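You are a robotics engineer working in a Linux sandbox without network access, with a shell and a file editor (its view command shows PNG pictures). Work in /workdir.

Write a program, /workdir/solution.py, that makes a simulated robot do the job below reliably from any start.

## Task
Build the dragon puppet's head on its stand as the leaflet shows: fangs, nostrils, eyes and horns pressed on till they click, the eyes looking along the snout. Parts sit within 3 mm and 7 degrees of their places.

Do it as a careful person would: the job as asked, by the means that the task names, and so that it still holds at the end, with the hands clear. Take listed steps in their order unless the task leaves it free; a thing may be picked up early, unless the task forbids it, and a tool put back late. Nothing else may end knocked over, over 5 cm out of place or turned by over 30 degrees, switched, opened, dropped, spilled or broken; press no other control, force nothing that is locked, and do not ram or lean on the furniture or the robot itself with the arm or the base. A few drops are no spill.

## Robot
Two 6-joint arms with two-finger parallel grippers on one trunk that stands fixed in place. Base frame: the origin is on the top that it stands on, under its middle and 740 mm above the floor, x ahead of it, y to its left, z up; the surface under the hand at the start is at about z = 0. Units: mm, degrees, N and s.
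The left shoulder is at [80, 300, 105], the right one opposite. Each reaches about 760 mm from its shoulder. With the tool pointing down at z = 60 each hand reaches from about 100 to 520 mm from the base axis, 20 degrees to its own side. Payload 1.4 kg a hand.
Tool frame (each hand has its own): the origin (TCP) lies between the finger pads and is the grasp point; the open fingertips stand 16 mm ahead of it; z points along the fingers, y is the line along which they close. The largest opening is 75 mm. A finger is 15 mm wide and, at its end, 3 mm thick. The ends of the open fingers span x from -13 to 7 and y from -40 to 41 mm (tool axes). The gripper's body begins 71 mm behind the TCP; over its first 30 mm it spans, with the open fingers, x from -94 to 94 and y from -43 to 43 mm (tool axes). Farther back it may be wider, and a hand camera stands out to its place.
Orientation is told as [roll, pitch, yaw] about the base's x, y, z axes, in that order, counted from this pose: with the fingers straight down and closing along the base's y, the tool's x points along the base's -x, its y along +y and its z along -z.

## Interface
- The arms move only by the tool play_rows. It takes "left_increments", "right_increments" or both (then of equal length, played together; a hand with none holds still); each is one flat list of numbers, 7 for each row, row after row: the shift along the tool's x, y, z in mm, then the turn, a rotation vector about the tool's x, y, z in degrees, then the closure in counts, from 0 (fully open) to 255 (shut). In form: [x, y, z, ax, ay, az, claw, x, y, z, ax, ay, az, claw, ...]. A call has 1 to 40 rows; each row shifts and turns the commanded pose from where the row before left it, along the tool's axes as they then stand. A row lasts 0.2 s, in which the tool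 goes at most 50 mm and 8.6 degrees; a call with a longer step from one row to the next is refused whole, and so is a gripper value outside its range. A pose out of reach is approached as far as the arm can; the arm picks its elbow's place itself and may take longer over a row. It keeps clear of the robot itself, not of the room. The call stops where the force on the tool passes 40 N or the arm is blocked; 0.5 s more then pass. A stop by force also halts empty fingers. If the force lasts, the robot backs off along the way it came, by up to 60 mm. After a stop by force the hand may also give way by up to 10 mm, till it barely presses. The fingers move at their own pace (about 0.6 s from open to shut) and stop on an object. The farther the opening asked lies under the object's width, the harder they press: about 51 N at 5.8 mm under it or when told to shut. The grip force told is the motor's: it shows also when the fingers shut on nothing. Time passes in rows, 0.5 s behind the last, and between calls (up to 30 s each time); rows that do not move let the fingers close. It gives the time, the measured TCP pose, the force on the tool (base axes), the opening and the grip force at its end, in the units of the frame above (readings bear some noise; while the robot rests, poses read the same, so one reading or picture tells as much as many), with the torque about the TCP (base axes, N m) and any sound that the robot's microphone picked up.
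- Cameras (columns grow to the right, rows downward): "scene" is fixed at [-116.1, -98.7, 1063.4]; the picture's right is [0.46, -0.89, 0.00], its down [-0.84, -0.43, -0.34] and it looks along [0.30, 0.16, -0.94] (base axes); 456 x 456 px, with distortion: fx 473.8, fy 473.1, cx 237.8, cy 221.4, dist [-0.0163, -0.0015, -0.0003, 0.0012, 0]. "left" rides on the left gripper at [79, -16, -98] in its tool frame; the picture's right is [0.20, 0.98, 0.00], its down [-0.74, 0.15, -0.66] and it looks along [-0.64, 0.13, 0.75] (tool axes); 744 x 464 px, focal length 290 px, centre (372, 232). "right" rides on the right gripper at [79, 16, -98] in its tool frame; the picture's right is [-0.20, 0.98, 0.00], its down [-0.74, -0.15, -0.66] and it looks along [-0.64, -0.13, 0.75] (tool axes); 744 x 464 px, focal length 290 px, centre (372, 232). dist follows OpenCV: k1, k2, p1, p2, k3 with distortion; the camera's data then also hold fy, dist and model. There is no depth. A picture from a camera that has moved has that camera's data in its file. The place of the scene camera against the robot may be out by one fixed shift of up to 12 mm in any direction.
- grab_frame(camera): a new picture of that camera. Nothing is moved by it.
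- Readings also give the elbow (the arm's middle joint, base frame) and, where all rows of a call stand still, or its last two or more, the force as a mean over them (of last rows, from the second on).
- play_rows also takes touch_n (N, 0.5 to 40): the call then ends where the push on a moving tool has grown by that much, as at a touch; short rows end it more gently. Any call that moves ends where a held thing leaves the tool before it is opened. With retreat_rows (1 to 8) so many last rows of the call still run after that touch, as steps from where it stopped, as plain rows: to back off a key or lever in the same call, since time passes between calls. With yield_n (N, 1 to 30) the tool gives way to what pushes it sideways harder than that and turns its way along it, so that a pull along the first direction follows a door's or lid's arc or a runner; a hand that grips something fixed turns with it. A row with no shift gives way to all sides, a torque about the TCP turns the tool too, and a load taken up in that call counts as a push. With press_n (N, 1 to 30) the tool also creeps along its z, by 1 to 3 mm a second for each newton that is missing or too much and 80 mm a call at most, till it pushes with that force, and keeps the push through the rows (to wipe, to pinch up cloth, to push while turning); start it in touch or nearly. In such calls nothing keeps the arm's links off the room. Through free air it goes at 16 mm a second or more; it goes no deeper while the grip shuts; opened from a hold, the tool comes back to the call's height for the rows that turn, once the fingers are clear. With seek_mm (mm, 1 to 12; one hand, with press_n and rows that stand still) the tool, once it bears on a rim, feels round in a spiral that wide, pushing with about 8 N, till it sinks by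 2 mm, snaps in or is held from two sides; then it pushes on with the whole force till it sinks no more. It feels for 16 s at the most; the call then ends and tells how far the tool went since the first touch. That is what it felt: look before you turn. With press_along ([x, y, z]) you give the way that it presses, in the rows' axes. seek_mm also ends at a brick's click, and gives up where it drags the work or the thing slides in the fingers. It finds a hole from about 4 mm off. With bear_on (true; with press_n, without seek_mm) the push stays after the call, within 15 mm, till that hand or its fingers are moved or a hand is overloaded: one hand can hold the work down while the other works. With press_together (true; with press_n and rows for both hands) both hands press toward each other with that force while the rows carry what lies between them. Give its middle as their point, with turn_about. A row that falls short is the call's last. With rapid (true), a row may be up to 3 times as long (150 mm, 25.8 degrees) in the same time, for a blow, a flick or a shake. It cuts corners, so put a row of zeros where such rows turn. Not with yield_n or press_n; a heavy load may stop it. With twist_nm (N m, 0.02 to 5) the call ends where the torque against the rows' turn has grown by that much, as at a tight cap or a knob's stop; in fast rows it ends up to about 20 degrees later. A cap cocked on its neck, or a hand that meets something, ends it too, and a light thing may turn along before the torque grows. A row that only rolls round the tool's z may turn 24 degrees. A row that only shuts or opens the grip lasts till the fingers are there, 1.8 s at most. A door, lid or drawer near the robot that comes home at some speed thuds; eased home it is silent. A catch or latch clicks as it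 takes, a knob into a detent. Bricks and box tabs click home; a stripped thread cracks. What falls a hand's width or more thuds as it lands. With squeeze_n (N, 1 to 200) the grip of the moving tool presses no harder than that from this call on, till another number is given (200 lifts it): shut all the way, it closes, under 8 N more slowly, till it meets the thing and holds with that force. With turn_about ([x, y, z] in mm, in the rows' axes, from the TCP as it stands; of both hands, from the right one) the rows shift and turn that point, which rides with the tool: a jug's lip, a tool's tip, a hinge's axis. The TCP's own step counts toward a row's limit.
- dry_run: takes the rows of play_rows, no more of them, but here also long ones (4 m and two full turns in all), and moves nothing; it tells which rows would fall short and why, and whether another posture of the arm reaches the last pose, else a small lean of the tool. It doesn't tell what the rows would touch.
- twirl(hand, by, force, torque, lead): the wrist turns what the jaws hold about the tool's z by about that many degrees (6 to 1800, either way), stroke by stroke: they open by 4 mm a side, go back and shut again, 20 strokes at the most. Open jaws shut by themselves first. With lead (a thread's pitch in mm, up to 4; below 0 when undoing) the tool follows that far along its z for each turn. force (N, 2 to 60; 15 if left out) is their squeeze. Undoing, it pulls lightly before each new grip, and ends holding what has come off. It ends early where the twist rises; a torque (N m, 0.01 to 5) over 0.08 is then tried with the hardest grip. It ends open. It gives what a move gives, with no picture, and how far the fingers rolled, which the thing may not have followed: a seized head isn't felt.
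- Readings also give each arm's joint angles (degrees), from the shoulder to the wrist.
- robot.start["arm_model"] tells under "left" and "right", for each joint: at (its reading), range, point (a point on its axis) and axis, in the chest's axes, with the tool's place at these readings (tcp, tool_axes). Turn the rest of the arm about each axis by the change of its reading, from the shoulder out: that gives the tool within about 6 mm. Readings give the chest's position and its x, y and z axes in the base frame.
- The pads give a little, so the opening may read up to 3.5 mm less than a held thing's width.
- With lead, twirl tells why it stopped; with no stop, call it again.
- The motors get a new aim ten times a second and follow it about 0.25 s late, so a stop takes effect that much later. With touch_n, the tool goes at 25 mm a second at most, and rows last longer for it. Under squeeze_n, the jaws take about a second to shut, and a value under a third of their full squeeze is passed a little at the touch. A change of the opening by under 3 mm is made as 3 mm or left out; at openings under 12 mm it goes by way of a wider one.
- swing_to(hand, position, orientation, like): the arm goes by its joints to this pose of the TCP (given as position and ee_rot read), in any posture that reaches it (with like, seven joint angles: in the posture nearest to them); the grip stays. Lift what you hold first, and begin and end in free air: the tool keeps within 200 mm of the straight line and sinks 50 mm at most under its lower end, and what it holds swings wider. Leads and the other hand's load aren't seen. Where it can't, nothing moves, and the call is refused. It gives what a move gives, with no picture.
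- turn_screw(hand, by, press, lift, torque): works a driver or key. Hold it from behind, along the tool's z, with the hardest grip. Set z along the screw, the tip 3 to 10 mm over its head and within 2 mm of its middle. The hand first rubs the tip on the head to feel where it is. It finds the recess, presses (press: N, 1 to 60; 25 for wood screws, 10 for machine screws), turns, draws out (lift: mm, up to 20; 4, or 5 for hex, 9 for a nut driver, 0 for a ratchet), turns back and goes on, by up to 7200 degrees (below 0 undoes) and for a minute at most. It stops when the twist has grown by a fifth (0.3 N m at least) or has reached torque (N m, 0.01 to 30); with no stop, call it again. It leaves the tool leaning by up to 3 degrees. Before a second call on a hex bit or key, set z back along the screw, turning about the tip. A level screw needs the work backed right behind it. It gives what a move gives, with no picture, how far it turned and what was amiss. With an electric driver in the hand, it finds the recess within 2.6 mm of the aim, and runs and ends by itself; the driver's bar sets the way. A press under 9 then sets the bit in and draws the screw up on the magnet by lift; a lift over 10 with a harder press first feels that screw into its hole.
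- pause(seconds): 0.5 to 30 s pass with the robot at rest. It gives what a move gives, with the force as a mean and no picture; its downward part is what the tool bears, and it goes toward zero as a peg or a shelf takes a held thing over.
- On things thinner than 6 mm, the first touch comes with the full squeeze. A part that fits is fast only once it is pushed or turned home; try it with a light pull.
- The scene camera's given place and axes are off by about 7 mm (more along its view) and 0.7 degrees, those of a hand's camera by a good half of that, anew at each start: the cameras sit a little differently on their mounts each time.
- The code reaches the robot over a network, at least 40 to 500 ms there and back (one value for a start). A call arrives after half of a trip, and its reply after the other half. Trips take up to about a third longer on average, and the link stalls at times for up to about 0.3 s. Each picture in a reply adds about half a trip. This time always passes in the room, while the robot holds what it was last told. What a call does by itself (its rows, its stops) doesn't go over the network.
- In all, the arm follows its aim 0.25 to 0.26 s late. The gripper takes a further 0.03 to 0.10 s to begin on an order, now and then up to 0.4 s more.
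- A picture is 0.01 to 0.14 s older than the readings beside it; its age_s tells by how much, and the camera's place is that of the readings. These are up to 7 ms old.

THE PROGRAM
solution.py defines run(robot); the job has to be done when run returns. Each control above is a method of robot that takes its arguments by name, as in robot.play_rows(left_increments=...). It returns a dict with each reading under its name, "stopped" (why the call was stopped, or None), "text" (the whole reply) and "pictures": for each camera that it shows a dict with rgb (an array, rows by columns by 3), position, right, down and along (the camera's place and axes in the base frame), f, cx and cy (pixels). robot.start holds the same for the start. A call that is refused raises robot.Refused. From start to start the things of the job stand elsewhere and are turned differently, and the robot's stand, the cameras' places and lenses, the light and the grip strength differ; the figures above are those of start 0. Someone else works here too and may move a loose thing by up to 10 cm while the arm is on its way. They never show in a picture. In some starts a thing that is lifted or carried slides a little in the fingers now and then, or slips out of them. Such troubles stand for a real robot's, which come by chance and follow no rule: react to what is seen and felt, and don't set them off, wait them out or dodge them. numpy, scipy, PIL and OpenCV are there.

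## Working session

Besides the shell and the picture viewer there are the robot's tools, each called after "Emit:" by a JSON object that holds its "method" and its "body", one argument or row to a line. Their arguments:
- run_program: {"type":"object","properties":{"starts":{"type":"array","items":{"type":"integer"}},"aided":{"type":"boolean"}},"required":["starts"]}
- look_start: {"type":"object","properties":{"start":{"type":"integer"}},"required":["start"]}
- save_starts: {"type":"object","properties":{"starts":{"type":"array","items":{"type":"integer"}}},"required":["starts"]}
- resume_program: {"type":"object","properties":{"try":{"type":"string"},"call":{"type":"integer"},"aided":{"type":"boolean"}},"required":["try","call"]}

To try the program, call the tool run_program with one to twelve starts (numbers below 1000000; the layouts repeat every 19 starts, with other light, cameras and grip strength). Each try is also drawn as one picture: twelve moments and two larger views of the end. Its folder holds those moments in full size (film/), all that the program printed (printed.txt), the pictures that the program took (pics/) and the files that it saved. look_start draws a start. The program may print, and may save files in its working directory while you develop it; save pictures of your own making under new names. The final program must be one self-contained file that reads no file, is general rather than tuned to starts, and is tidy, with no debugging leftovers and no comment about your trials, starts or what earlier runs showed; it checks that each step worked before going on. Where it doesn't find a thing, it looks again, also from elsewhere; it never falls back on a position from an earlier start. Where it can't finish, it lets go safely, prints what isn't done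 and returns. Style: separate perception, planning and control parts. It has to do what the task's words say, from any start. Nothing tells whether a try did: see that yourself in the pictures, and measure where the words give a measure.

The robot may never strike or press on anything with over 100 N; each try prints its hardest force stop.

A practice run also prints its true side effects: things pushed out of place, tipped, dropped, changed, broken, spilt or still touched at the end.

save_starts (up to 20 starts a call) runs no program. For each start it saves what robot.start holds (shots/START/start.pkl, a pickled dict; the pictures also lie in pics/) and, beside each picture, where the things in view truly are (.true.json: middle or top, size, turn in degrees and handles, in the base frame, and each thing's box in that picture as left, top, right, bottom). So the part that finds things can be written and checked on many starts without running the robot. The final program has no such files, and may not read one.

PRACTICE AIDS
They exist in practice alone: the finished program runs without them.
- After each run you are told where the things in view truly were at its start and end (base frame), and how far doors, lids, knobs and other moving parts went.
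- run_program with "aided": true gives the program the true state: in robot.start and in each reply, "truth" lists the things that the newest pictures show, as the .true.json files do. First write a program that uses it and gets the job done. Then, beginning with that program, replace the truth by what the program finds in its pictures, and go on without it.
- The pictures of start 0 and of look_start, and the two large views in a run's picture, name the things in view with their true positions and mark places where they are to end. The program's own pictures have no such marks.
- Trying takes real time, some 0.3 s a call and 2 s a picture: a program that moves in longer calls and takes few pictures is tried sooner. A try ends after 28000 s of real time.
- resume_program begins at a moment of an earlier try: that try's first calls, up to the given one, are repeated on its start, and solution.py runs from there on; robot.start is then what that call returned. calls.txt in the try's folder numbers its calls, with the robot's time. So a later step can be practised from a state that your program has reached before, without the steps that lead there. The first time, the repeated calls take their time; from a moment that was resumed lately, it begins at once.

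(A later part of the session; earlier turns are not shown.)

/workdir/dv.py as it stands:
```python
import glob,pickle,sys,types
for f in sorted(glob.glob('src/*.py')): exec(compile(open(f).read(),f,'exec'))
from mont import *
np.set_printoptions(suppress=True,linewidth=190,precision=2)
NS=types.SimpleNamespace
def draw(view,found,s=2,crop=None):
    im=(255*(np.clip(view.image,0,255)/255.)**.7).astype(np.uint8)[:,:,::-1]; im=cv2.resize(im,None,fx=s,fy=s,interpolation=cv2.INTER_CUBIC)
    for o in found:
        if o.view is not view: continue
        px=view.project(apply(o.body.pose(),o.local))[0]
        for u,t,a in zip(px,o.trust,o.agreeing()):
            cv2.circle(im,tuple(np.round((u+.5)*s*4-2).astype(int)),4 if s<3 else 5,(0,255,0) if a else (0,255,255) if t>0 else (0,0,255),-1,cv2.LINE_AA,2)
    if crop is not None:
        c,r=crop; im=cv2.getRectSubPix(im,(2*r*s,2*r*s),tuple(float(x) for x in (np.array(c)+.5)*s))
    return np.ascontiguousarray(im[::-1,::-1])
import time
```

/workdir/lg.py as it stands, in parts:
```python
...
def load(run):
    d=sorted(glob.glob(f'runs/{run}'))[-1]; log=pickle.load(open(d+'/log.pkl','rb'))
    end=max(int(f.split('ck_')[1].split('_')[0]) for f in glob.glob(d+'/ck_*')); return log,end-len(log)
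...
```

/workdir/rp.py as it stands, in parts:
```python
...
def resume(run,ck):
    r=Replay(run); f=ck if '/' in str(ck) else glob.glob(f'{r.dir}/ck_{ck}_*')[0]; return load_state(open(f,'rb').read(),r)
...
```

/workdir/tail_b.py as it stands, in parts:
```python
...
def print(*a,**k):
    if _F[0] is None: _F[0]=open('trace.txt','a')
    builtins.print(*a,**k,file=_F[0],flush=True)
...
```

```bash
cd /workdir && cat src/g_grasping.py
```

```text
# ======================================================================
# Planning: grips and ways to carry a part
# ======================================================================

STANDOFF = 28.0
HOVER, APPROACH = 2.5, 13.0
PUSH = 30.0
HOLD_DOWN = 14.0
NUDGE = 32.0
GOOD_ENOUGH, STOPOVER, HANDOVER = 4.5, 2.0, 4.0
HAND_CORNERS = np.array([(104, 0, -93), (104, 0, -126), (-60, 0, -38)] + [(x, y, -66) for x in (-97, -45, 7) for y in (-46, 46)])
SHUT_TIP = block(-4.5, 6.8, -2.7, 2.7, FINGERTIP, FINGERTIP)
FINGER_END = np.array([(x, y, z) for y in (0, 2.8) for x, z in ((6.8, FINGERTIP), (1, FINGERTIP), (-4.5, FINGERTIP))]
                      + [(x, y, z) for x, y, z in ((6.8, 4, 7), (-12, 4, 7), (6.8, 5.6, -2), (-20, 5.6, -2))])

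# Grips: the tool's pose in the part's axes, the part's width, how far to open round it, and what speaks against it.
Grips = collections.namedtuple("Grips", "tools widths openings costs")
# One carry: the arm, its grip, the part's pose before and after, its cost, whether it ends at
# the "seat", on the "ground" or in the other "hand", and the grip that the other hand then takes.
Carry = collections.namedtuple("Carry", "side grip start goal cost to onward", defaults=[None])


def chosen(grips, index):
    return Grips(*(field[index] for field in grips))


def joined(*several):
    return Grips(*map(np.concatenate, zip(*several)))


def spread_out(frames, points):
    """The same points in each of several frames."""
    return points @ frames[:, :3, :3].transpose(0, 2, 1) + frames[:, None, :3, 3]


def pad_margin(x, z):
    """How far points (tool axes) lie within the face of a finger."""
    return np.min([FINGERTIP - 0.7 - z, 6.6 - x, (x + 5 + 0.9 * (13.7 - z)) * 0.74, z + 16], 0)


def grips_in(kind, zone, count):
    """Random grips in a zone of a kind that lie well on the pads and leave the rest of the part alone."""
    across = zone.across * RANDOM.choice([-1, 1], (count, 1))
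    # Cubing draws a share of the directions toward the part's own axes.
    along = unit(np.cross(across, RANDOM.normal(size=(count, 3)) ** RANDOM.choice([1, 1, 3], (count, 1)) + 1e-6))
    axes = np.stack([np.cross(across, along), across, along], -1)
    on_pad = np.c_[RANDOM.uniform(-5, 3, count), np.zeros(count), np.minimum(RANDOM.uniform(2, 14, count), 13)]
    tools = poses(axes, RANDOM.choice(zone.points, count) - (axes @ on_pad[..., None])[..., 0])
    # Fingers that reach below the part's shoulder would meet its seat first, so most are lifted clear of that.
    lowest = (tools[:, 2, :3] @ (FINGER_END * [1, 0, 1]).T).min(1) + tools[:, 2, 3]
    lift = np.maximum(SHOULDERS.get(kind, -np.inf) + RANDOM.uniform(1.3, 3.0, count) - lowest, 0)
    tools[:, 2, 3] += np.where((lift < 7) & (RANDOM.random(count) < 0.8), lift, 0)
    local = (zone.points - tools[:, None, :3, 3]) @ axes
    cover = np.clip(pad_margin(local[..., 0], local[..., 2]) / 2.0, 0, 1).sum(1) / zone.enough
    spare = RANDOM.choice([5.5, 9.0, 14.0], count)
    grips = Grips(tools, np.full(count, zone.width), np.minimum(zone.width + spare, FULL_OPENING),
                  zone.drawback + 5 * (1 - np.minimum(cover, 1)) + 0.4 * (spare < 10) + 1.2 * (spare < 7))
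    grips = chosen(grips, cover > 0.5)
    hand = spread_out(grips.tools, hand_balls("left", zone.width + 1.5)[:, :3])
    near = norm(hand - SHAPES[kind].centre) < SHAPES[kind].radius
    clash = np.zeros(near.shape, bool)
    clash[near] = SHAPES[kind].contains(hand[near], 0.2)
    return chosen(grips, ~clash.any(1))


@functools.cache
def grips_on(kind):
    count = 3000 if kind in SPUN else 9000 if kind == "eye" else 5000
    grips = joined(*(grips_in(kind, zone, count) for zone in ZONES[kind]))
    if kind == "eye":
        spins = poses(turns_about(Z, RANDOM.uniform(0, 360, len(grips.tools))), np.zeros(3))
        grips = grips._replace(tools=spins @ grips.tools)
    return grips


def alike_poses(kind, frame, step=12):
    """All poses that leave a part as it is at this one."""
    if kind not in SPUN:
        return frame @ np.array(sameness(kind))
    towards = Z if abs(frame[2, 2]) < 0.95 else X
    return pose(frames_along(frame[:3, 2], towards), frame[:3, 3]) @ poses(turns_about(Z, np.arange(0, 360, step)), np.zeros(3))


def pushing_aims(chain, point, force):
    """How far beyond its joints an arm has to aim to push with a force at a point."""
    return joint_torques(chain, point, force) / STIFFNESS


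def leverage(chain, place):
    """How far (degrees a newton) the wrist has to aim beyond itself to press a part home."""
    return norm(pushing_aims(chain, place[..., :3, 3], -place[..., :3, 2])[..., 3:])


class Station:
    """Places at which a hand may be on a part. It comes with open fingers along its z, and carries along lift."""

    def __init__(self, space, places, lift, least=0.2, push=None, surcharge=0.0):
        self.space, self.places, self.lift, self.least, self.push = space, places, lift, least, push
        self.surcharge = surcharge + np.zeros(len(places))

    def rough_costs(self, grips):
        """For each grip and place what speaks against it, going by the joints and the fingertips alone."""
        errors, tools = self.space.errors, self.places[None] @ grips.tools[:, None]
        lowest = (tools[..., 2, :3] @ HAND_CORNERS.T).min(-1) + tools[..., 2, 3]
        rows, columns = np.nonzero((lowest > 3) & (tools[..., 2, 2] < 0.5))
        joints = backward(errors.side, inverse(errors.ground.pose()) @ tools[rows, columns]) - errors.offsets.value
        good = reachable(joints, 2)
        rows, columns, joints = rows[good], columns[good], joints[good]
        tools = tools[rows, columns]
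        cost = 3 * np.exp(-joint_margin(joints) / 4) + self.surcharge[columns] + self.space.wariness(tools)
        room = self.space.distances(spread_out(tools, HAND_CORNERS), 20.0).min(1) - 3
        cost += np.where(room > 0, 2.5 * np.exp(-np.abs(room) / 6), np.inf)
        if self.push is not None:
            beyond = pushing_aims(errors.chain(joints + errors.offsets.value), self.places[columns, :3, 3], self.push)
            cost += 0.05 * norm(beyond[:, 3:]) + 0.2 * np.maximum(0, -joint_margin(joints + beyond))
        for s, widths in itertools.product((1, -1), (grips.widths, grips.openings)):
            live = np.nonzero(np.isfinite(cost))[0]
            ends = (FINGER_END + widths[rows[live], None, None] / 2 * Y) * [1, s, 1]
            room = self.space.distances(spread_out(tools[live], ends), 6.0).min(1)
            cost[live] += np.where(room > self.least, 0.6 * np.exp(-np.maximum(room - self.least, 0)), np.inf)
        costs = np.full((len(grips.tools), len(self.places)), np.inf)
        costs[rows, columns] = cost
        return costs

    def room_costs(self, grips, columns):
        """What more speaks against each grip at its place once the whole arm and its way are reckoned with."""
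        tools = self.places[columns] @ grips.tools
        costs = np.zeros(len(tools))
        for shift, widths in ((0 * Z, grips.openings), (-STANDOFF * tools[:, :3, 2], grips.openings),
                              (-0.4 * STANDOFF * tools[:, :3, 2], grips.openings), (self.lift, grips.widths)):
            for width in np.unique(widths):
                todo = np.nonzero((widths == width) & np.isfinite(costs))[0]
                if len(todo):
                    joints = self.space.errors.joints_for(moved_by(tools, shift)[todo])
                    room = self.space.clearance(joints, width, spare=3.0)
                    costs[todo] += np.where((room > self.least) & reachable(joints, 1.5),
                                            0.4 * np.exp(-np.maximum(room, 0) / 2), np.inf)
        return costs


def best_grips(grips, stations, keep=1, rounds=12):
    """The grips that serve best at all the stations, with their whole costs, and for each its place in each."""
    tables = []
    for station in stations:
        table = station.rough_costs(grips)
        good = np.isfinite(table).any(1)
        grips, tables = chosen(grips, good), [earlier[good] for earlier in tables + [table]]
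    sure = [np.full(table.shape, np.inf) for table in tables]
    for number in range(rounds):
        hope = grips.costs + sum(np.minimum(a, b).min(1) for a, b in zip(tables, sure))
        known = grips.costs + sum(table.min(1) for table in sure)
        open_ = np.nonzero(hope < np.sort(np.r_[known, [np.inf] * keep])[keep - 1] - 0.6)[0]
        if not len(open_):
            break
        rows = open_[np.argsort(hope[open_] + 0.4 * number * RANDOM.random(len(open_)))[:200]]
        for station, table, exact in zip(stations, tables, sure):
            columns = (table[rows] + 0.2 * number * RANDOM.random(table[rows].shape)).argmin(1)
            new = table[rows, columns] < exact[rows].min(1)
            at = rows[new], columns[new]
            exact[at] = table[at] + station.room_costs(chosen(grips, at[0]), at[1])
            table[at] = np.inf
    known = grips.costs + sum(table.min(1) for table in sure)
    best = np.argsort(known)[:min(keep, np.isfinite(known).sum())]
    return chosen(grips._replace(costs=known), best), [table[best].argmin(1) for table in sure]


def plan_poke(space, spots, way, force):
    """A tool pose at which shut fingers can push on one of the spots along a way, and that spot."""
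    count = 6000
    axes = frames_along(way + RANDOM.normal(size=(count, 3)) * 0.45, RANDOM.normal(size=(count, 3)))
    corners = SHUT_TIP @ axes.transpose(0, 2, 1)
    touched = RANDOM.choice(spots, count)
    tools = poses(axes, touched - corners.mean(1) - np.ptp(corners @ way, axis=1)[:, None] / 2 * way)
    joints, back = (space.errors.joints_for(moved_by(tools, -way * height)) for height in (6, STANDOFF))
    beyond = pushing_aims(space.errors.chain_at(joints), touched, force * way)
    margin = np.min([joint_margin(each) for each in (joints, back, joints + beyond)], 0)
    costs = np.where((margin > 2) & (axes[:, :, 2] @ way > 0.55), 3 * np.exp(-np.abs(margin) / 5), np.inf)
    costs += 2 * (1 - axes[:, :, 2] @ way) + 0.05 * norm(beyond[:, 3:]) + space.wariness(tools)
    best = np.argsort(costs)[:min(400, np.isfinite(costs).sum())]
    things = Space(space.errors, [body for body in space.bodies if body.kind not in ("arm", "finger")])
    robot = Space(space.errors, [body for body in space.bodies if body.kind in ("arm", "finger")])
    for postures in (joints[best], back[best]):
        room, apart = things.clearance(postures, 0.0, spare=3.0), robot.clearance(postures, 0.0)
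        costs[best] += np.where((room > 2.5) & (apart > 15), 6 * np.exp(-np.abs(apart - 15) / 6), np.inf)
    if not np.isfinite(costs[best]).any():
        raise NoWay("there is no room for a hand to push")
    index = best[costs[best].argmin()]
    return tools[index], touched[index]


def plan_nudge(space, body, ground):
    """A tool pose from which shut fingers can sweep a part into more room, their shift, and its cost."""
    count, centre = 3000, body.centre()
    points, floor = apply(body.pose(), body.shape.balls(2.0, 0.0)[:, :3]), ground(centre[None])[0]
    points = RANDOM.permutation(points)[:300]
    ways = turns_about(Z, np.arange(0, 360, 10)) @ X
    others = Space(None, [other for other in space.bodies if other.kind != "table" and (other.kind != "mat" or not floor)])
    rooms = np.array([others.distances(points + step * ways[:, None]).min(1) for step in (0, 6, 15, NUDGE)])
    strain = np.min([np.abs(norm((centre + NUDGE * ways - arm_base(side))[:, :2]) - 330) for side in SIDES], 0)
    drawbacks = np.where((rooms[1:] > np.minimum(rooms[0] - 0.3, 5)).all(0) & (ground(centre + 1.5 * NUDGE * ways) == floor),
                         strain / 15 - np.minimum(rooms[-1], 16) / 2, np.inf)
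    index = RANDOM.integers(len(ways), size=count)
    ways, heights = ways[index], RANDOM.uniform(floor + 1, points[:, 2].max() - 1.6, count)
    axes = frames_along(RANDOM.normal(size=(count, 3)) * 0.4 - Z, RANDOM.normal(size=(count, 3)))
    tips = SHUT_TIP @ axes.transpose(0, 2, 1)
    in_lane = (points[:, 2] > heights[:, None]) & (np.abs(np.cross(ways, Z) @ (points - centre).T) < 7)
    behind = np.where(in_lane, ways @ (centre - points).T, 0).max(1) + np.ptp(tips @ ways[..., None], axis=1)[:, 0] / 2 + 2.5
    places = (centre - behind[:, None] * ways - tips.mean(1)) * [1, 1, 0] + (heights - tips[..., 2].min(1))[:, None] * Z
    tools = poses(axes, places)
    stages = [space.errors.joints_for(moved_by(tools, shift))
              for shift in (0 * Z, STANDOFF * Z, 0.3 * NUDGE * ways, NUDGE * ways, NUDGE * ways + STANDOFF * Z)]
    costs = drawbacks[index] + 4 * (heights - floor) / (points[:, 2].max() - floor) + 3 * (axes[:, :, 2] * ways).sum(1) ** 2
    costs[~np.all([reachable(joints) for joints in stages], 0) | ~in_lane.any(1)] = np.inf
    costs[space.distances(spread_out(tools, SHUT_TIP), 3.0).min(1) < 0.3] = np.inf
    best = np.argsort(costs)[:min(300, np.isfinite(costs).sum())]
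    for joints in stages:
        best = best[space.clearance(joints[best], 0.0, spare=3.0) > 0.3]
    return [(tools[k], NUDGE * ways[k], costs[k]) for k in best[:1]]


def resting(kind, up, yaw, spot):
    """The pose of a kind that lies on a spot with its direction up pointing up."""
    shape, rotation = SHAPES[kind], turn(yaw * Z) @ turn_onto(up, Z)
    return pose(rotation, spot + (shape.centre @ up - (shape.points @ up).min()) * Z - rotation @ shape.centre)


def askew(kind, rest, tilt):
    """A resting pose tilted by a rotation vector, still touching the ground."""
    shape = SHAPES[kind]
    tilted = turned_about(rest, turn(tilt), apply(rest, shape.centre))
    return shifted(tilted, (apply(rest, shape.points)[:, 2].min() - apply(tilted, shape.points)[:, 2].min()) * Z)


def fallen(kind, frame):
    """The pose that a part comes to rest in when it is let go askew."""
    tilt = angle_between(frame[:3, 2], Z)
    change = min((tilt - angle_between(up, Z) for up, _ in RESTS[kind]), key=abs)
    return askew(kind, frame, change * unit(np.cross(frame[:3, 2], Z))) if kind in TURNED else frame


def between_hands(side, opening, other_tools, other_opening):
    """About the least gap between one hand and the other at each of some poses in its axes."""
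    bodies = hand_bodies(Frame(np.eye(4)), opening) + [fixed("arm", CAMERA_BOX[side], np.eye(4))]
    balls = hand_balls(OTHER[side], other_opening)
    centres = spread_out(other_tools, balls[:, :3])
    gaps = [body.shape.outside(centres - body.pose()[:3, 3]) - (8 if body.kind == "arm" else 0) for body in bodies]
    return (np.min(gaps, 0) - balls[:, 3]).min(1)


def hand_pairs(kind, side, givers, takers):
    """Yields grips in which both hands can be on a part, the best first: the giver's index, the taker, their cost."""
    first, second = (RANDOM.integers(len(grips.costs), size=30000) for grips in (givers, takers))
    same = np.array(sameness(kind)) if kind not in SPUN else alike_poses(kind, np.eye(4))
    takers = chosen(takers, second)._replace(tools=RANDOM.choice(same, len(second)) @ takers.tools[second])
    relative = np.linalg.inv(givers.tools)[first] @ takers.tools
    tips = norm(relative[:, :3, 3] + 8 * relative[:, :3, 2] - 8 * Z)
    costs = givers.costs[first] + takers.costs + np.maximum(relative[:, 2, 2], 0)
    order = np.argsort(costs + RANDOM.random(len(costs)))
    order = order[(relative[order, 2, 2] < 0.55) & (tips[order] > 4)][:3000]
    for index in order:
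        giver, taker = chosen(givers, first[index]), chosen(takers, index)
        coming = relative[index] @ poses(np.eye(3), -np.array([0, 12, STANDOFF])[:, None] * Z)
        going = moved_by(relative[index], np.array([0, 12, STANDOFF])[:, None] * Z)
        if all(between_hands(side, *state).min() > 3 for state in (
                (giver.widths, coming[:1], taker.widths), (giver.widths, coming, taker.openings),
                (giver.openings, going, taker.widths))):
            yield first[index], taker, costs[index]


def meeting_pose(kind, grips, spaces):
    """A pose of a part in the air at which both arms can have their grips on it."""
    count = 5000
    rotations = Rotation.random(count, RANDOM).as_matrix()
    middles = RANDOM.uniform([190, -170, 110], [400, 170, 330], (count, 3))
    parts = poses(rotations, middles - rotations @ SHAPES[kind].centre)
    costs, postures = middles[:, 2] / 150, {}
    for side, grip in grips.items():
        postures[side] = [spaces[side].errors.joints_for(parts @ grip.tools @ pose(None, -back * Z)) for back in (0, 45)]
        margin = np.min([joint_margin(joints) for joints in postures[side]], 0)
        costs += np.where(margin > 3, 3 * np.exp(-np.abs(margin) / 8), np.inf)
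    best = np.argsort(costs)[:min(60, np.isfinite(costs).sum())]
    for side, grip in grips.items():
        load = load_balls(SHAPES[kind], inverse(grip.tools))
        for joints in postures[side]:
            best = best[spaces[side].clearance(joints[best], grip.openings, load) > 20]
    for index in best:
        links = link_bodies(ToolFrame(spaces["left"].errors, postures["left"][0][index], 0.0))
        if Space(spaces["right"].errors, links).clearance(postures["right"][0][index], grips["right"].openings)[0] > 20:
            return parts[index]
    raise NoWay("the hands cannot meet")


class CarryPlanner:
    """Finds how a part gets to its seat: at once, by way of the mat, or from hand to hand."""

    def __init__(self, world, seat, body=None, side=None):
        """It plans for a body that is yet to be gripped, or for what the hand on one side holds."""
        self.world, self.body, self.kind, self.seat = world, body, seat.kind, seat
        self.spaces = {each: world.space(each, without=[body]) for each in SIDES}
        goal = world.seat_pose(seat)
        self.seating = {each: Station(space, alike_poses(self.kind, goal), (seat.depth + APPROACH) * goal[:3, 2],
                                      0.9 if body else -0.3, -0.5 * PUSH * goal[:3, 2]) for each, space in self.spaces.items()}
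        if body:
            self.grips, self.start, self.may_seat = grips_on(self.kind), body.pose(), body.sure
            self.pick_from(alike_poses(self.kind, self.start))
        else:
            held = world.held[side]
            self.grips = Grips(*(np.array([field]) for field in held.grip._replace(tools=inverse(held.in_hand()), costs=0.0)))
            self.start, self.may_seat = world.tools[side].pose() @ held.in_hand(), held.tries < 2
            self.starts, self.picking = self.start[None], {side: []}

    def pick_from(self, starts):
        self.starts, places = starts, moved_by(starts, self.world.settling(self.body) * Z)
        self.picking = {side: [Station(space, places, 20 * Z)] for side, space in self.spaces.items()}

    def carries(self, side, station, to):
        grips, places = best_grips(self.grips, self.picking[side] + [station])
        return [Carry(side, chosen(grips, 0), self.starts[places[0][0] if self.body else 0], station.places[goal],
                      grips.costs[0], to) for goal in places[-1]]

    def direct(self):
        return [carry for side in self.picking if self.may_seat for carry in self.carries(side, self.seating[side], "seat")]

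    def outlook(self):
        """About what it costs to bring the body to its seat, and which arm will go for it."""
        nearer = min(SIDES, key=lambda side: norm(self.start[:3, 3] - arm_base(side)))
        return min([(carry.cost, carry.side) for carry in self.direct()] + [(20.0, nearer)])

    def stopovers(self):
        """Poses in which the part may be let go, how far askew (0 to 1) each is, and which rest it then comes to."""
        kind, spun, options = self.kind, self.kind in SPUN, []
        ways = RESTS[kind] * ((42 if spun else 120) // len(RESTS[kind]))
        for number, ((up, slant), spot) in enumerate(zip(ways, self.world.free_spots(kind, self.body, len(ways)))):
            for rest in alike_poses(kind, resting(kind, up, RANDOM.uniform(0, 360), spot), 30):
                axis = rest[:3, 1] if spun else turn(RANDOM.uniform(0, 360) * Z) @ X
                if not spun or abs(axis[2]) < 0.55:
                    shares = (0, 0.6, -0.6, 1, -1) if slant and abs(axis[2]) < 0.1 else (0,)
                    options += [(askew(kind, rest, share * slant * axis), abs(share), number) for share in shares]
        return map(np.array, zip(*options))

    def prospects(self):
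        """Stopovers and, for each arm, grips, all with about what it takes from there till the part is seated."""
        places, slants, rests = self.stopovers()
        every, spun = grips_on(self.kind), self.kind in SPUN
        some = chosen(every, RANDOM.permutation(len(every.costs))[:300 if spun else 1200])
        grips, tables, ahead = {}, {}, {}
        for side, space in self.spaces.items():
            finals = best_grips(every, [self.seating[side]], 100 if spun else 400)[0]
            grips[side] = joined(finals, some)
            tables[side] = Station(space, places, 20 * Z).rough_costs(grips[side])
            ahead[side] = np.where(np.arange(len(grips[side].costs)) < len(finals.costs), 0.0, np.inf)
        for _ in range(3):
            from_rest = np.full(rests.max() + 1, np.inf)
            for side, table in tables.items():
                costs = (table + (grips[side].costs + ahead[side])[:, None]).min(0)
                np.minimum.at(from_rest, rests[slants == 0], costs[slants == 0])
            from_place = STOPOVER + slants + from_rest[rests]
            ahead = {side: np.minimum(ahead[side], (table + from_place).min(1)) for side, table in tables.items()}
        grips = {side: each._replace(costs=each.costs + ahead[side]) for side, each in grips.items()}
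        return places, from_place, {side: chosen(each, np.isfinite(each.costs)) for side, each in grips.items()}

    def by_way_of_ground(self, side):
        places, costs, _ = self.prospects
        good = np.isfinite(costs)
        return self.carries(side, Station(self.spaces[side], places[good], 20 * Z, surcharge=costs[good]), "ground") \
            if good.any() else []

    def from_hand_to_hand(self, side):
        givers, starts = best_grips(self.grips, self.picking[side], 250) if self.body else (self.grips, [[0]])
        takers = self.prospects[2][OTHER[side]]
        if not len(givers.costs) or not len(takers.costs):
            return []
        for index, taker, cost in itertools.islice(hand_pairs(self.kind, side, givers, takers), 25):
            giver = chosen(givers, index)
            with contextlib.suppress(NoWay):
                goal = meeting_pose(self.kind, {side: giver, OTHER[side]: taker}, self.spaces)
                return [Carry(side, giver, self.starts[starts[0][index]], goal, HANDOVER + cost, "hand", taker)]
        return []

    def options(self):
        options = self.direct()
        for more, wanted in ((self.by_way_of_ground, GOOD_ENOUGH), (self.from_hand_to_hand, GOOD_ENOUGH + HANDOVER + 2)):
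            if min((carry.cost for carry in options), default=np.inf) > wanted:
                options += [carry._replace(cost=0.8 * carry.cost + 0.6) for side in self.picking for carry in more(side)]
        return options

    def plan(self):
        """The best carry. As a last resort, wide open fingers meet a long part askew and turn it as they close."""
        options = self.options()
        for roll in (10, 20) if self.body and self.kind in ("jaw", "skull") else ():
            if not options:
                self.grips = self.grips._replace(openings=np.minimum(self.grips.widths + 12 + 0.6 * roll, FULL_OPENING))
                self.pick_from(self.start @ [turned_about(np.eye(4), turn(s * roll * X), self.body.shape.centre) for s in (1, -1)])
                options = self.options()
        if not options:
            raise NoGrip(f"no way to carry the {self.kind}")
        return min(options, key=lambda carry: carry.cost)

    def plan_nudge(self):
        """The arm that best sweeps the body into more room, its tool's pose before that, and the shift."""
        options = [(side, *nudge) for side, space in self.spaces.items() for nudge in plan_nudge(space, self.body, self.world.ground)]
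        if not options or afloat(self.body, self.world.ground) < -5:
            raise Trouble(f"no way to get at the {self.kind}")
        return min(options, key=lambda option: option[-1])[:-1]

    def plan_release(self):
        """A carry that puts the held part down anywhere."""
        (side,), up = self.picking, self.start[2, :3]
        as_held = [resting(self.kind, up, RANDOM.uniform(0, 360), spot) for spot in self.world.free_spots(self.kind, None, 200)]
        for places in (next(self.stopovers()), np.array(as_held)):
            for carry in self.carries(side, Station(self.spaces[side], places, 20 * Z), "ground"):
                return carry
        raise NoWay(f"there is no place to put the {self.kind} down")

    def plan_press(self):
        """A grip in which to press the body home, such that the other hand can hold the head down."""
        goal = self.world.seat_pose(self.seat)
        options, goals, up = [], alike_poses(self.kind, goal), goal[:3, 2]
        for side, space in self.spaces.items():
            grips, (places,) = best_grips(self.grips, [Station(space, goals, 0 * Z, 0.9, -3 * PUSH * up)], 4)
            options += [Carry(side, chosen(grips, k), shifted(goals[place], self.body.rise * up), goals[place], grips.costs[k], "seat")
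                        for k, place in enumerate(places)]
        for carry in sorted(options, key=lambda carry: carry.cost + RANDOM.random()):
            if self.can_hold_down(carry):
                return carry
        raise Trouble(f"no way to press the {self.kind}")

    def can_hold_down(self, carry):
        spots, errors = self.world.holding_spots(self.seat), self.spaces[carry.side].errors
        if not len(spots) or not self.seat.clicks:
            return True
        arm = arm_bodies(ToolFrame(errors, errors.joints_for(carry.goal @ carry.grip.tools), 0.0), carry.grip.widths)
        space = self.spaces[OTHER[carry.side]]
        with contextlib.suppress(NoWay):
            return plan_poke(Space(space.errors, space.bodies + arm), apply(self.world.base(self.seat).pose(), spots), -Z, HOLD_DOWN)
```

```bash
cd /workdir && export OMP_NUM_THREADS=1 OPENBLAS_NUM_THREADS=1; cat near.py; cat rp.py; python3 - <<'E'
from lg import *
log,first=load('027_start19')
for i in (571,590,593,595,692,694):
    name,k,r=log[i-first-1]; print(i,r['text'][:700].replace('\n',' | ')); print()
E
```

```text
"near.py RUN call side : model's nearest things at that call (world of the checkpoint before)"
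import sys; from rp import *
from lg import load
run,call,side=sys.argv[1],int(sys.argv[2]),sys.argv[3]; log,first=load(run)
ck=max((f for f in glob.glob(f'runs/{run}/ck_*') if int(f.split('ck_')[1].split('_')[0])<=call+int((sys.argv[4:]or[0])[0])),key=lambda f:int(f.split('ck_')[1].split('_')[0]))
b=resume(run,ck); b=b[0] if isinstance(b,tuple) else b; w=b.world
while log[call-first-1][0]!='play_rows': call-=1
for a in b.arms.values(): a.read(log[call-first-1][2])
a=b.arms[side]; T=b.tool(a); print(ck,T[:3,3].round(),T[:3,2].round(2),T[:3,0].round(2),a.joints.round())
sp=b.space(a); balls=hand_balls(side,a.opening); c=apply(T,balls[:,:3])
for body in sp.bodies:
    d=Space(None,[body]).distances(c)-balls[:,3]
    if d.min()<25: print(body.kind,body.centre().round(),(body.shape.high-body.shape.low).round(),d.min().round(1),balls[d.argmin()].round(),c[d.argmin()].round())
"offline replay of a logged try"
from dv import *
exec(compile(open('devlog.py').read(),'devlog.py','exec'))
class Replay:
    class Refused(Exception): pass
    def __init__(s,run):
        s.dir=sorted(glob.glob(f'runs/{run}'))[-1]; s.log=pickle.load(open(s.dir+'/log.pkl','rb')); s.n=0
        s.end=max(int(f.split('ck_')[1].split('_')[0]) for f in glob.glob(s.dir+'/ck_*')); s.first=s.end-len(s.log)
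        s.pics=sorted(glob.glob(s.dir+'/pics/*.png'),key=lambda f:int(f.split('/')[-1].split('_')[0])); grabs=[i for i,l in enumerate(s.log) if l[0]=='grab_frame']
        s.pic=dict(zip(grabs,s.pics[len(s.pics)-len(grabs):]))
    def reply(s,i):
        d=dict(s.log[i][2])
        if i in s.pic: d['pictures']={c:dict(p,rgb=cv2.imread(s.pic[i])[:,:,::-1]) for c,p in d['pictures'].items()}
        return d
    def __getattr__(s,name):
        def g(**k):
            i=s.n-s.first
            if i>=len(s.log) or s.log[i][0]!=name: raise EOFError(f'replay diverged at {s.n}')
            s.n+=1; return s.reply(i)
        return g
def resume(run,ck):
    r=Replay(run); f=ck if '/' in str(ck) else glob.glob(f'{r.dir}/ck_{ck}_*')[0]; return load_state(open(f,'rb').read(),r)
def before(run,call):
    "the builder at the last checkpoint up to this call"
    f=max((f for f in glob.glob(f'runs/{run}/ck_*') if int(f.split('ck_')[1].split('_')[0])<=call),key=lambda f:int(f.split('ck_')[1].split('_')[0])); return resume(run,f)[0]
def views_in(b,lo,hi):
    "the views of calls lo..hi, from the builder's checkpoint on"
    r=b.rig.robot; out=[]
    for i in range(r.n-r.first,hi-r.first):
        if r.log[i][0]=='play_rows':
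            for a in b.arms.values(): a.read(r.log[i][2])
        elif i+r.first+1>=lo:
            s=r.log[i][1]['camera']; out.append(b.world.hand_view(r.reply(i)['pictures'][s],b.arms[s],b.arms[OTHER[s]]))
    r.n=hi; return out
571 t: 1363.2 | left_position: [302.6, 95.7, 177.4] | left_ee_rot: [-60.1, 26.6, 52.2] | left_contact_force: [0.1, 1.2, -0.1] | left_mean force: [0.41, 0.25, 0.33] | left_moment: [0.02, -0.02, -0.01] | left_opening: 70.4 | left_gripper_force: 0.0 | left_joint angles: [17.5, -33.4, 0.0, 149.9, 4.7, 59.3, 102.9] | left_elbow: [-60.0, 338.0, 325.0] | right_position: [261.0, -1.0, 114.0] | right_ee_rot: [6.1, 26.9, 176.5] | right_contact_force: [0.5, -0.9, 0.3] | right_mean force: [-0.04, -0.83, -0.22] | right_moment: [0.02, 0.0, 0.0] | right_opening: 14.3 | right_gripper_force: 50.8 | right_joint angles: [74.8, 14.9, 0.0, 99.0, 66.8, 117.5, -100.1] | right_elbow: [83.1, -215.0, 359.9] | right joints allow a turn about the tool's z of: 

590 t: 1400.6 | left_position: [302.6, 95.9, 177.0] | left_ee_rot: [-60.1, 26.6, 52.2] | left_contact_force: [0.1, 0.4, -0.3] | left_mean force: [0.09, -0.37, -0.18] | left_moment: [0.03, 0.01, 0.0] | left_opening: 70.4 | left_gripper_force: 0.1 | left_joint angles: [17.5, -33.4, 0.0, 149.9, 4.7, 59.3, 102.9] | left_elbow: [-60.0, 338.0, 325.0] | right_position: [262.8, -3.2, 109.1] | right_ee_rot: [7.1, 28.2, 178.0] | right_contact_force: [-0.6, 0.5, 0.2] | right_mean force: [-0.39, 1.42, -0.57] | right_moment: [0.02, -0.05, -0.03] | right_opening: 14.3 | right_gripper_force: 50.8 | right_joint angles: [74.9, 14.8, 0.0, 101.0, 65.2, 119.0, -101.0] | right_elbow: [83.0, -216.2, 360.0] | right joints allow a turn about the tool's z o

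593 t: 1404.2 | left_position: [302.6, 95.9, 177.0] | left_ee_rot: [-60.1, 26.6, 52.2] | left_contact_force: [-0.3, -0.5, -0.9] | left_mean force: [0.15, 0.29, 0.12] | left_moment: [0.02, -0.01, 0.05] | left_opening: 70.4 | left_gripper_force: 0.1 | left_joint angles: [17.5, -33.4, 0.0, 149.9, 4.7, 59.3, 102.9] | left_elbow: [-60.0, 338.0, 325.0] | right_position: [268.7, -6.0, 107.2] | right_ee_rot: [8.1, 27.5, 178.2] | right_contact_force: [-1.9, -2.5, -1.3] | right_mean force: [-1.74, -1.12, -0.06] | right_moment: [-0.01, -0.03, -0.01] | right_opening: 14.3 | right_gripper_force: 51.3 | right_joint angles: [73.6, 15.3, 0.0, 100.5, 65.6, 118.6, -102.2] | right_elbow: [85.2, -214.0, 360.1] | right joints allow a turn about the tool

595 t: 1414.5 | left_position: [302.6, 95.9, 177.1] | left_ee_rot: [-60.1, 26.6, 52.2] | left_contact_force: [0.4, 0.7, -0.5] | left_mean force: [0.27, 0.08, -0.2] | left_moment: [0.07, 0.04, 0.03] | left_opening: 70.4 | left_gripper_force: 0.1 | left_joint angles: [17.5, -33.4, 0.0, 149.9, 4.7, 59.3, 102.9] | left_elbow: [-60.0, 338.0, 325.0] | right_position: [267.8, -9.3, 101.5] | right_ee_rot: [8.8, 27.4, 178.2] | right_contact_force: [0.1, 1.0, -0.5] | right_mean force: [0.35, 0.41, -0.29] | right_moment: [-0.03, 0.03, 0.0] | right_opening: 14.3 | right_gripper_force: 50.7 | right_joint angles: [73.6, 15.5, 0.0, 101.6, 65.1, 118.6, -101.9] | right_elbow: [85.9, -213.1, 359.1] | right joints allow a turn about the tool's z of: [

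692 t: 1640.9 | left_position: [245.1, 43.7, 101.8] | left_ee_rot: [-36.9, 1.1, 56.7] | left_contact_force: [-1.0, -0.2, 0.4] | left_mean force: [-0.04, 0.36, 0.37] | left_moment: [0.02, -0.04, -0.03] | left_opening: 70.4 | left_gripper_force: 0.0 | left_joint angles: [51.9, -23.0, 0.0, 139.2, 28.1, 100.2, 105.7] | left_elbow: [9.0, 366.1, 347.8] | right_position: [269.5, -23.3, 108.1] | right_ee_rot: [-66.7, 6.4, 156.6] | right_contact_force: [-0.7, -1.5, -0.6] | right_mean force: [-1.16, -0.49, -1.28] | right_moment: [0.05, 0.0, -0.01] | right_opening: 14.3 | right_gripper_force: 51.1 | right_joint angles: [56.9, -23.2, 0.0, 163.5, -27.0, 83.7, -99.7] | right_elbow: [13.9, -370.1, 347.9] | right joints allow a turn about the tool'

694 t: 1651.3 | left_position: [245.1, 43.7, 101.9] | left_ee_rot: [-36.9, 1.1, 56.7] | left_contact_force: [-0.3, 0.3, -0.1] | left_mean force: [0.09, 0.16, -0.06] | left_moment: [-0.01, -0.01, 0.0] | left_opening: 70.4 | left_gripper_force: 0.0 | left_joint angles: [52.0, -23.0, 0.0, 139.2, 28.1, 100.2, 105.7] | left_elbow: [9.0, 366.1, 347.8] | right_position: [267.3, -27.1, 100.9] | right_ee_rot: [-65.9, 7.6, 157.1] | right_contact_force: [1.0, 0.2, -0.3] | right_mean force: [0.06, 1.4, -0.23] | right_moment: [-0.05, -0.02, -0.05] | right_opening: 14.3 | right_gripper_force: 51.4 | right_joint angles: [56.9, -22.9, 0.0, 164.8, -28.0, 83.7, -101.1] | right_elbow: [15.2, -369.2, 348.1] | right joints allow a turn about the tool's 
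```

```bash
cd /workdir && export OMP_NUM_THREADS=1 OPENBLAS_NUM_THREADS=1; cat > tmp/f1.py <<'E'
import sys; from rp import *
run=sys.argv[1]
for f in sorted(glob.glob(f'runs/{run}/ck_*'),key=lambda f:int(f.split('ck_')[1].split('_')[0])):
    n=int(f.split('ck_')[1].split('_')[0])
    if int(sys.argv[2])<=n<=int(sys.argv[3]):
        b=resume(run,f)[0]
        print(n,*[f"{s[0]} {a.friction.state[:,0].round(1)} {a.friction.state[:,1].round(2)}" for s,a in b.arms.items() if s[0] in sys.argv[4]])
E
PYTHONPATH=.:$PYTHONPATH python3 tmp/f1.py 027_start19 0 1000 r
```

```text
47 r [ 0.1  0.3 -0.9  0.5  0.1 -0.1] [0.1  0.15 0.16 0.07 0.1  0.1 ]
69 r [ 0.1  0.4 -0.7  0.3  0.1  0.1] [0.1  0.15 0.16 0.06 0.1  0.1 ]
87 r [ 0.   0.  -0.3 -0.   0.3 -0.1] [0.1  0.14 0.16 0.07 0.1  0.1 ]
106 r [ 0.2  0.3 -0.7  0.5  0.1  0.1] [0.09 0.14 0.18 0.09 0.11 0.09]
125 r [ 0.1  0.1  0.  -0.3 -0.  -0.4] [0.08 0.14 0.21 0.13 0.11 0.07]
142 r [ 0.1  0.1 -0.2  0.1 -0.1  0.1] [0.08 0.14 0.22 0.14 0.11 0.05]
151 r [ 0.1  0.1 -0.2  0.1 -0.1  0.1] [0.08 0.14 0.22 0.14 0.11 0.05]
172 r [ 0.1  0.1 -0.2  0.1 -0.1  0.1] [0.08 0.14 0.22 0.14 0.11 0.05]
200 r [ 0.2  0.2 -0.3 -0.  -0.  -0. ] [0.09 0.14 0.22 0.15 0.11 0.06]
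219 r [-0.   0.3 -0.4  0.4 -0.   0.1] [0.1  0.14 0.23 0.17 0.11 0.06]
227 r [-0.   0.3 -0.4  0.4 -0.   0.1] [0.1  0.14 0.23 0.17 0.11 0.06]
251 r [-0.   0.3 -0.4  0.4 -0.   0.1] [0.1  0.14 0.23 0.17 0.11 0.06]
282 r [ 0.1  0.  -0.3  0.1  0.1 -0.1] [0.09 0.15 0.1  0.09 0.13 0.05]
300 r [ 0.6  0.1 -0.3  0.1  0.8  0.3] [0.09 0.15 0.1  0.09 0.11 0.04]
322 r [ 0.2  0.5 -0.2  0.1  0.1  0.1] [0.08 0.17 0.1  0.09 0.11 0.03]
346 r [ 0.7  0.2 -0.3  0.2  0.6  0.2] [0.06 0.18 0.1  0.09 0.13 0.03]
371 r [ 0.7  0.2 -0.3  0.2  0.6  0.2] [0.06 0.18 0.1  0.09 0.13 0.03]
378 r [ 0.7  0.2 -0.3  0.2  0.6  0.2] [0.06 0.18 0.1  0.09 0.13 0.03]
393 r [ 0.7  0.2 -0.3  0.2  0.6  0.2] [0.06 0.18 0.1  0.09 0.13 0.03]
416 r [ 0.2  0.3 -0.6  0.3 -0.   0.1] [0.05 0.19 0.11 0.09 0.14 0.03]
436 r [ 0.5 -0.  -0.   0.   0.4  0.2] [0.04 0.2  0.13 0.08 0.16 0.03]
466 r [ 0.2  0.5 -1.   0.6  0.1  0.1] [0.03 0.22 0.12 0.1  0.17 0.02]
484 r [ 0.5  0.2 -0.4  0.6  0.1  0.1] [0.02 0.22 0.14 0.1  0.17 0.02]
506 r [ 0.2  0.4 -0.8  0.4  0.1  0.1] [0.02 0.23 0.15 0.1  0.16 0.02]
531 r [ 0.1  0.2 -0.4  0.3 -0.   0. ] [0.07 0.21 0.14 0.08 0.17 0.06]
538 r [ 0.1  0.3 -0.5  0.5  0.2  0. ] [0.07 0.21 0.14 0.09 0.16 0.06]
563 r [ 0.2  0.3 -0.6  0.5  0.   0. ] [0.04 0.2  0.23 0.12 0.17 0.07]
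661 r [-2.5  2.5 -2.5  2.5 -2.5 -2.5] [0.78 0.1  0.8  0.4  0.8  0.18]
760 r [-2.5  2.5 -2.5  2.5 -2.5  2.5] [0.8  0.14 0.8  0.8  0.79 0.8 ]
770 r [-2.5  2.5 -2.5  2.5 -2.5 -2.2] [0.8  0.14 0.8  0.79 0.8  0.8 ]
797 r [-2.5  1.7 -2.5  2.5 -2.5 -2.5] [0.8  0.27 0.8  0.52 0.8  0.47]
803 r [-2.5  2.5 -2.5  2.5 -2.5 -2.5] [0.8  0.27 0.64 0.48 0.8  0.47]
827 r [-2.5  2.5 -2.5 -0.  -2.5 -2.5] [0.02 0.09 0.51 0.71 0.78 0.02]
870 r [ 2.5  2.5 -2.5  2.5  2.5  2.5] [0.67 0.31 0.67 0.74 0.72 0.77]
917 r [ 2.5  2.5 -2.5  2.5  2.5  2.5] [0.68 0.32 0.48 0.65 0.74 0.78]
937 r [-2.   2.5 -2.5  2.5 -2.5 -0. ] [0.35 0.37 0.8  0.8  0.8  0.42]
962 r [-0.7  2.5 -2.5  2.5 -1.9  1. ] [0.16 0.6  0.8  0.72 0.28 0.13]
965 r [-0.7  2.5 -2.5  2.5 -1.9  1. ] [0.16 0.6  0.8  0.72 0.28 0.13]
976 r [-2.5  2.5 -2.5  2.5 -2.5 -2.5] [0.21 0.61 0.8  0.8  0.34 0.16]
```

```bash
cd /workdir && export OMP_NUM_THREADS=1 OPENBLAS_NUM_THREADS=1; python3 lg.py 027_start19 560 570; python3 - <<'E'
from lg import *
log,first=load('027_start19')
for i in (565,567):
    name,k,r=log[i-first-1]; print(i,r['text'][650:].replace('\n',' | ')); print()
import collections,re,glob
C=collections.Counter()
for run in sorted(glob.glob('runs/027_*')):
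    log,first=load(run[5:])
    for i,(name,k,r) in enumerate(log,first+1):
        if name=='play_rows':
            for l in r['text'].split('\n'):
                if not re.match(r'(left|right)_\w+( \w+)?:|t:|chest|(left|right) joints allow',l): C[re.sub(r'-?\d+(\.\d+)?','N',l)[:200]]+=1
for k,v in C.most_common(30): print(v,k)
E
```

```text
560 r 4 2mm [147.5 -11.5  20.5] o 29.5 F [0. 1. 0.]   
561 r 4 3mm [148.6 -10.3  20.6] o 29.5 F [-1. -4. -0.]   
562 r 3 0mm [147.6 -10.2  20.8] o 14.3 F [ 0. -0. -0.]   
563 r 11 23mm [147.8 -11.1  41.9] o 14.3 F [ 0.  0. -1.]   
564 pic r
565 r 30 179mm [252.5  -1.8 114.6] o 14.3 F [-0.  1.  1.]   
566 pic r
567 l 21 550mm [302.7  95.8 177.6] o 70.4 F [ 1. -0. -1.]   
568 pic l
569 r 11 13mm [259.9   2.1 115. ] o 14.3 F [-0. -1. -0.]   
570 r 10 5mm [260.    2.2 115.1] o 14.3 F [-0. -2. -1.]   
565 ight joints allow a turn about the tool's z of: [230.0, -10.0] | chest position: [0.1, 0.0, 105.0] | chest axes: [[1.0, 0.0, 0.0], [0.0, 1.0, 0.0], [0.0, 0.0, 1.0]]

567 t joints allow a turn about the tool's z of: [10.0, -10.0] | chest position: [0.1, 0.0, 105.0] | chest axes: [[1.0, 0.0, 0.0], [0.0, 1.0, 0.0], [0.0, 0.0, 1.0]]

1154 head pan, tilt: [N, N]
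245 stops so far: N
108 heard: snap
33 right hand out of reach, approached as far as the arm can: row N (row N: the arm would meet the robot's body; short by N mm and N degrees)
15 right hand out of reach, approached as far as the arm can: row N (row N: the arm would meet the other arm; short by N mm and N degrees)
6 left hand out of reach, approached as far as the arm can: row N (row N: the arm would meet the robot's body; short by N mm and N degrees)
2 heard: thud
1 stopped in row N (right hand): the held thing left the tool; the commanded pose is now the measured one
1 stopped in row N (right hand): the arm was blocked; the commanded pose is now the measured one
1 stopped in row N (right hand): the arm was blocked (hand on something outside); the commanded pose is now the measured one
1 left hand out of reach, approached as far as the arm can: row N (row N: joint N at its end (N is at the shoulder); short by N mm and N degrees)
```

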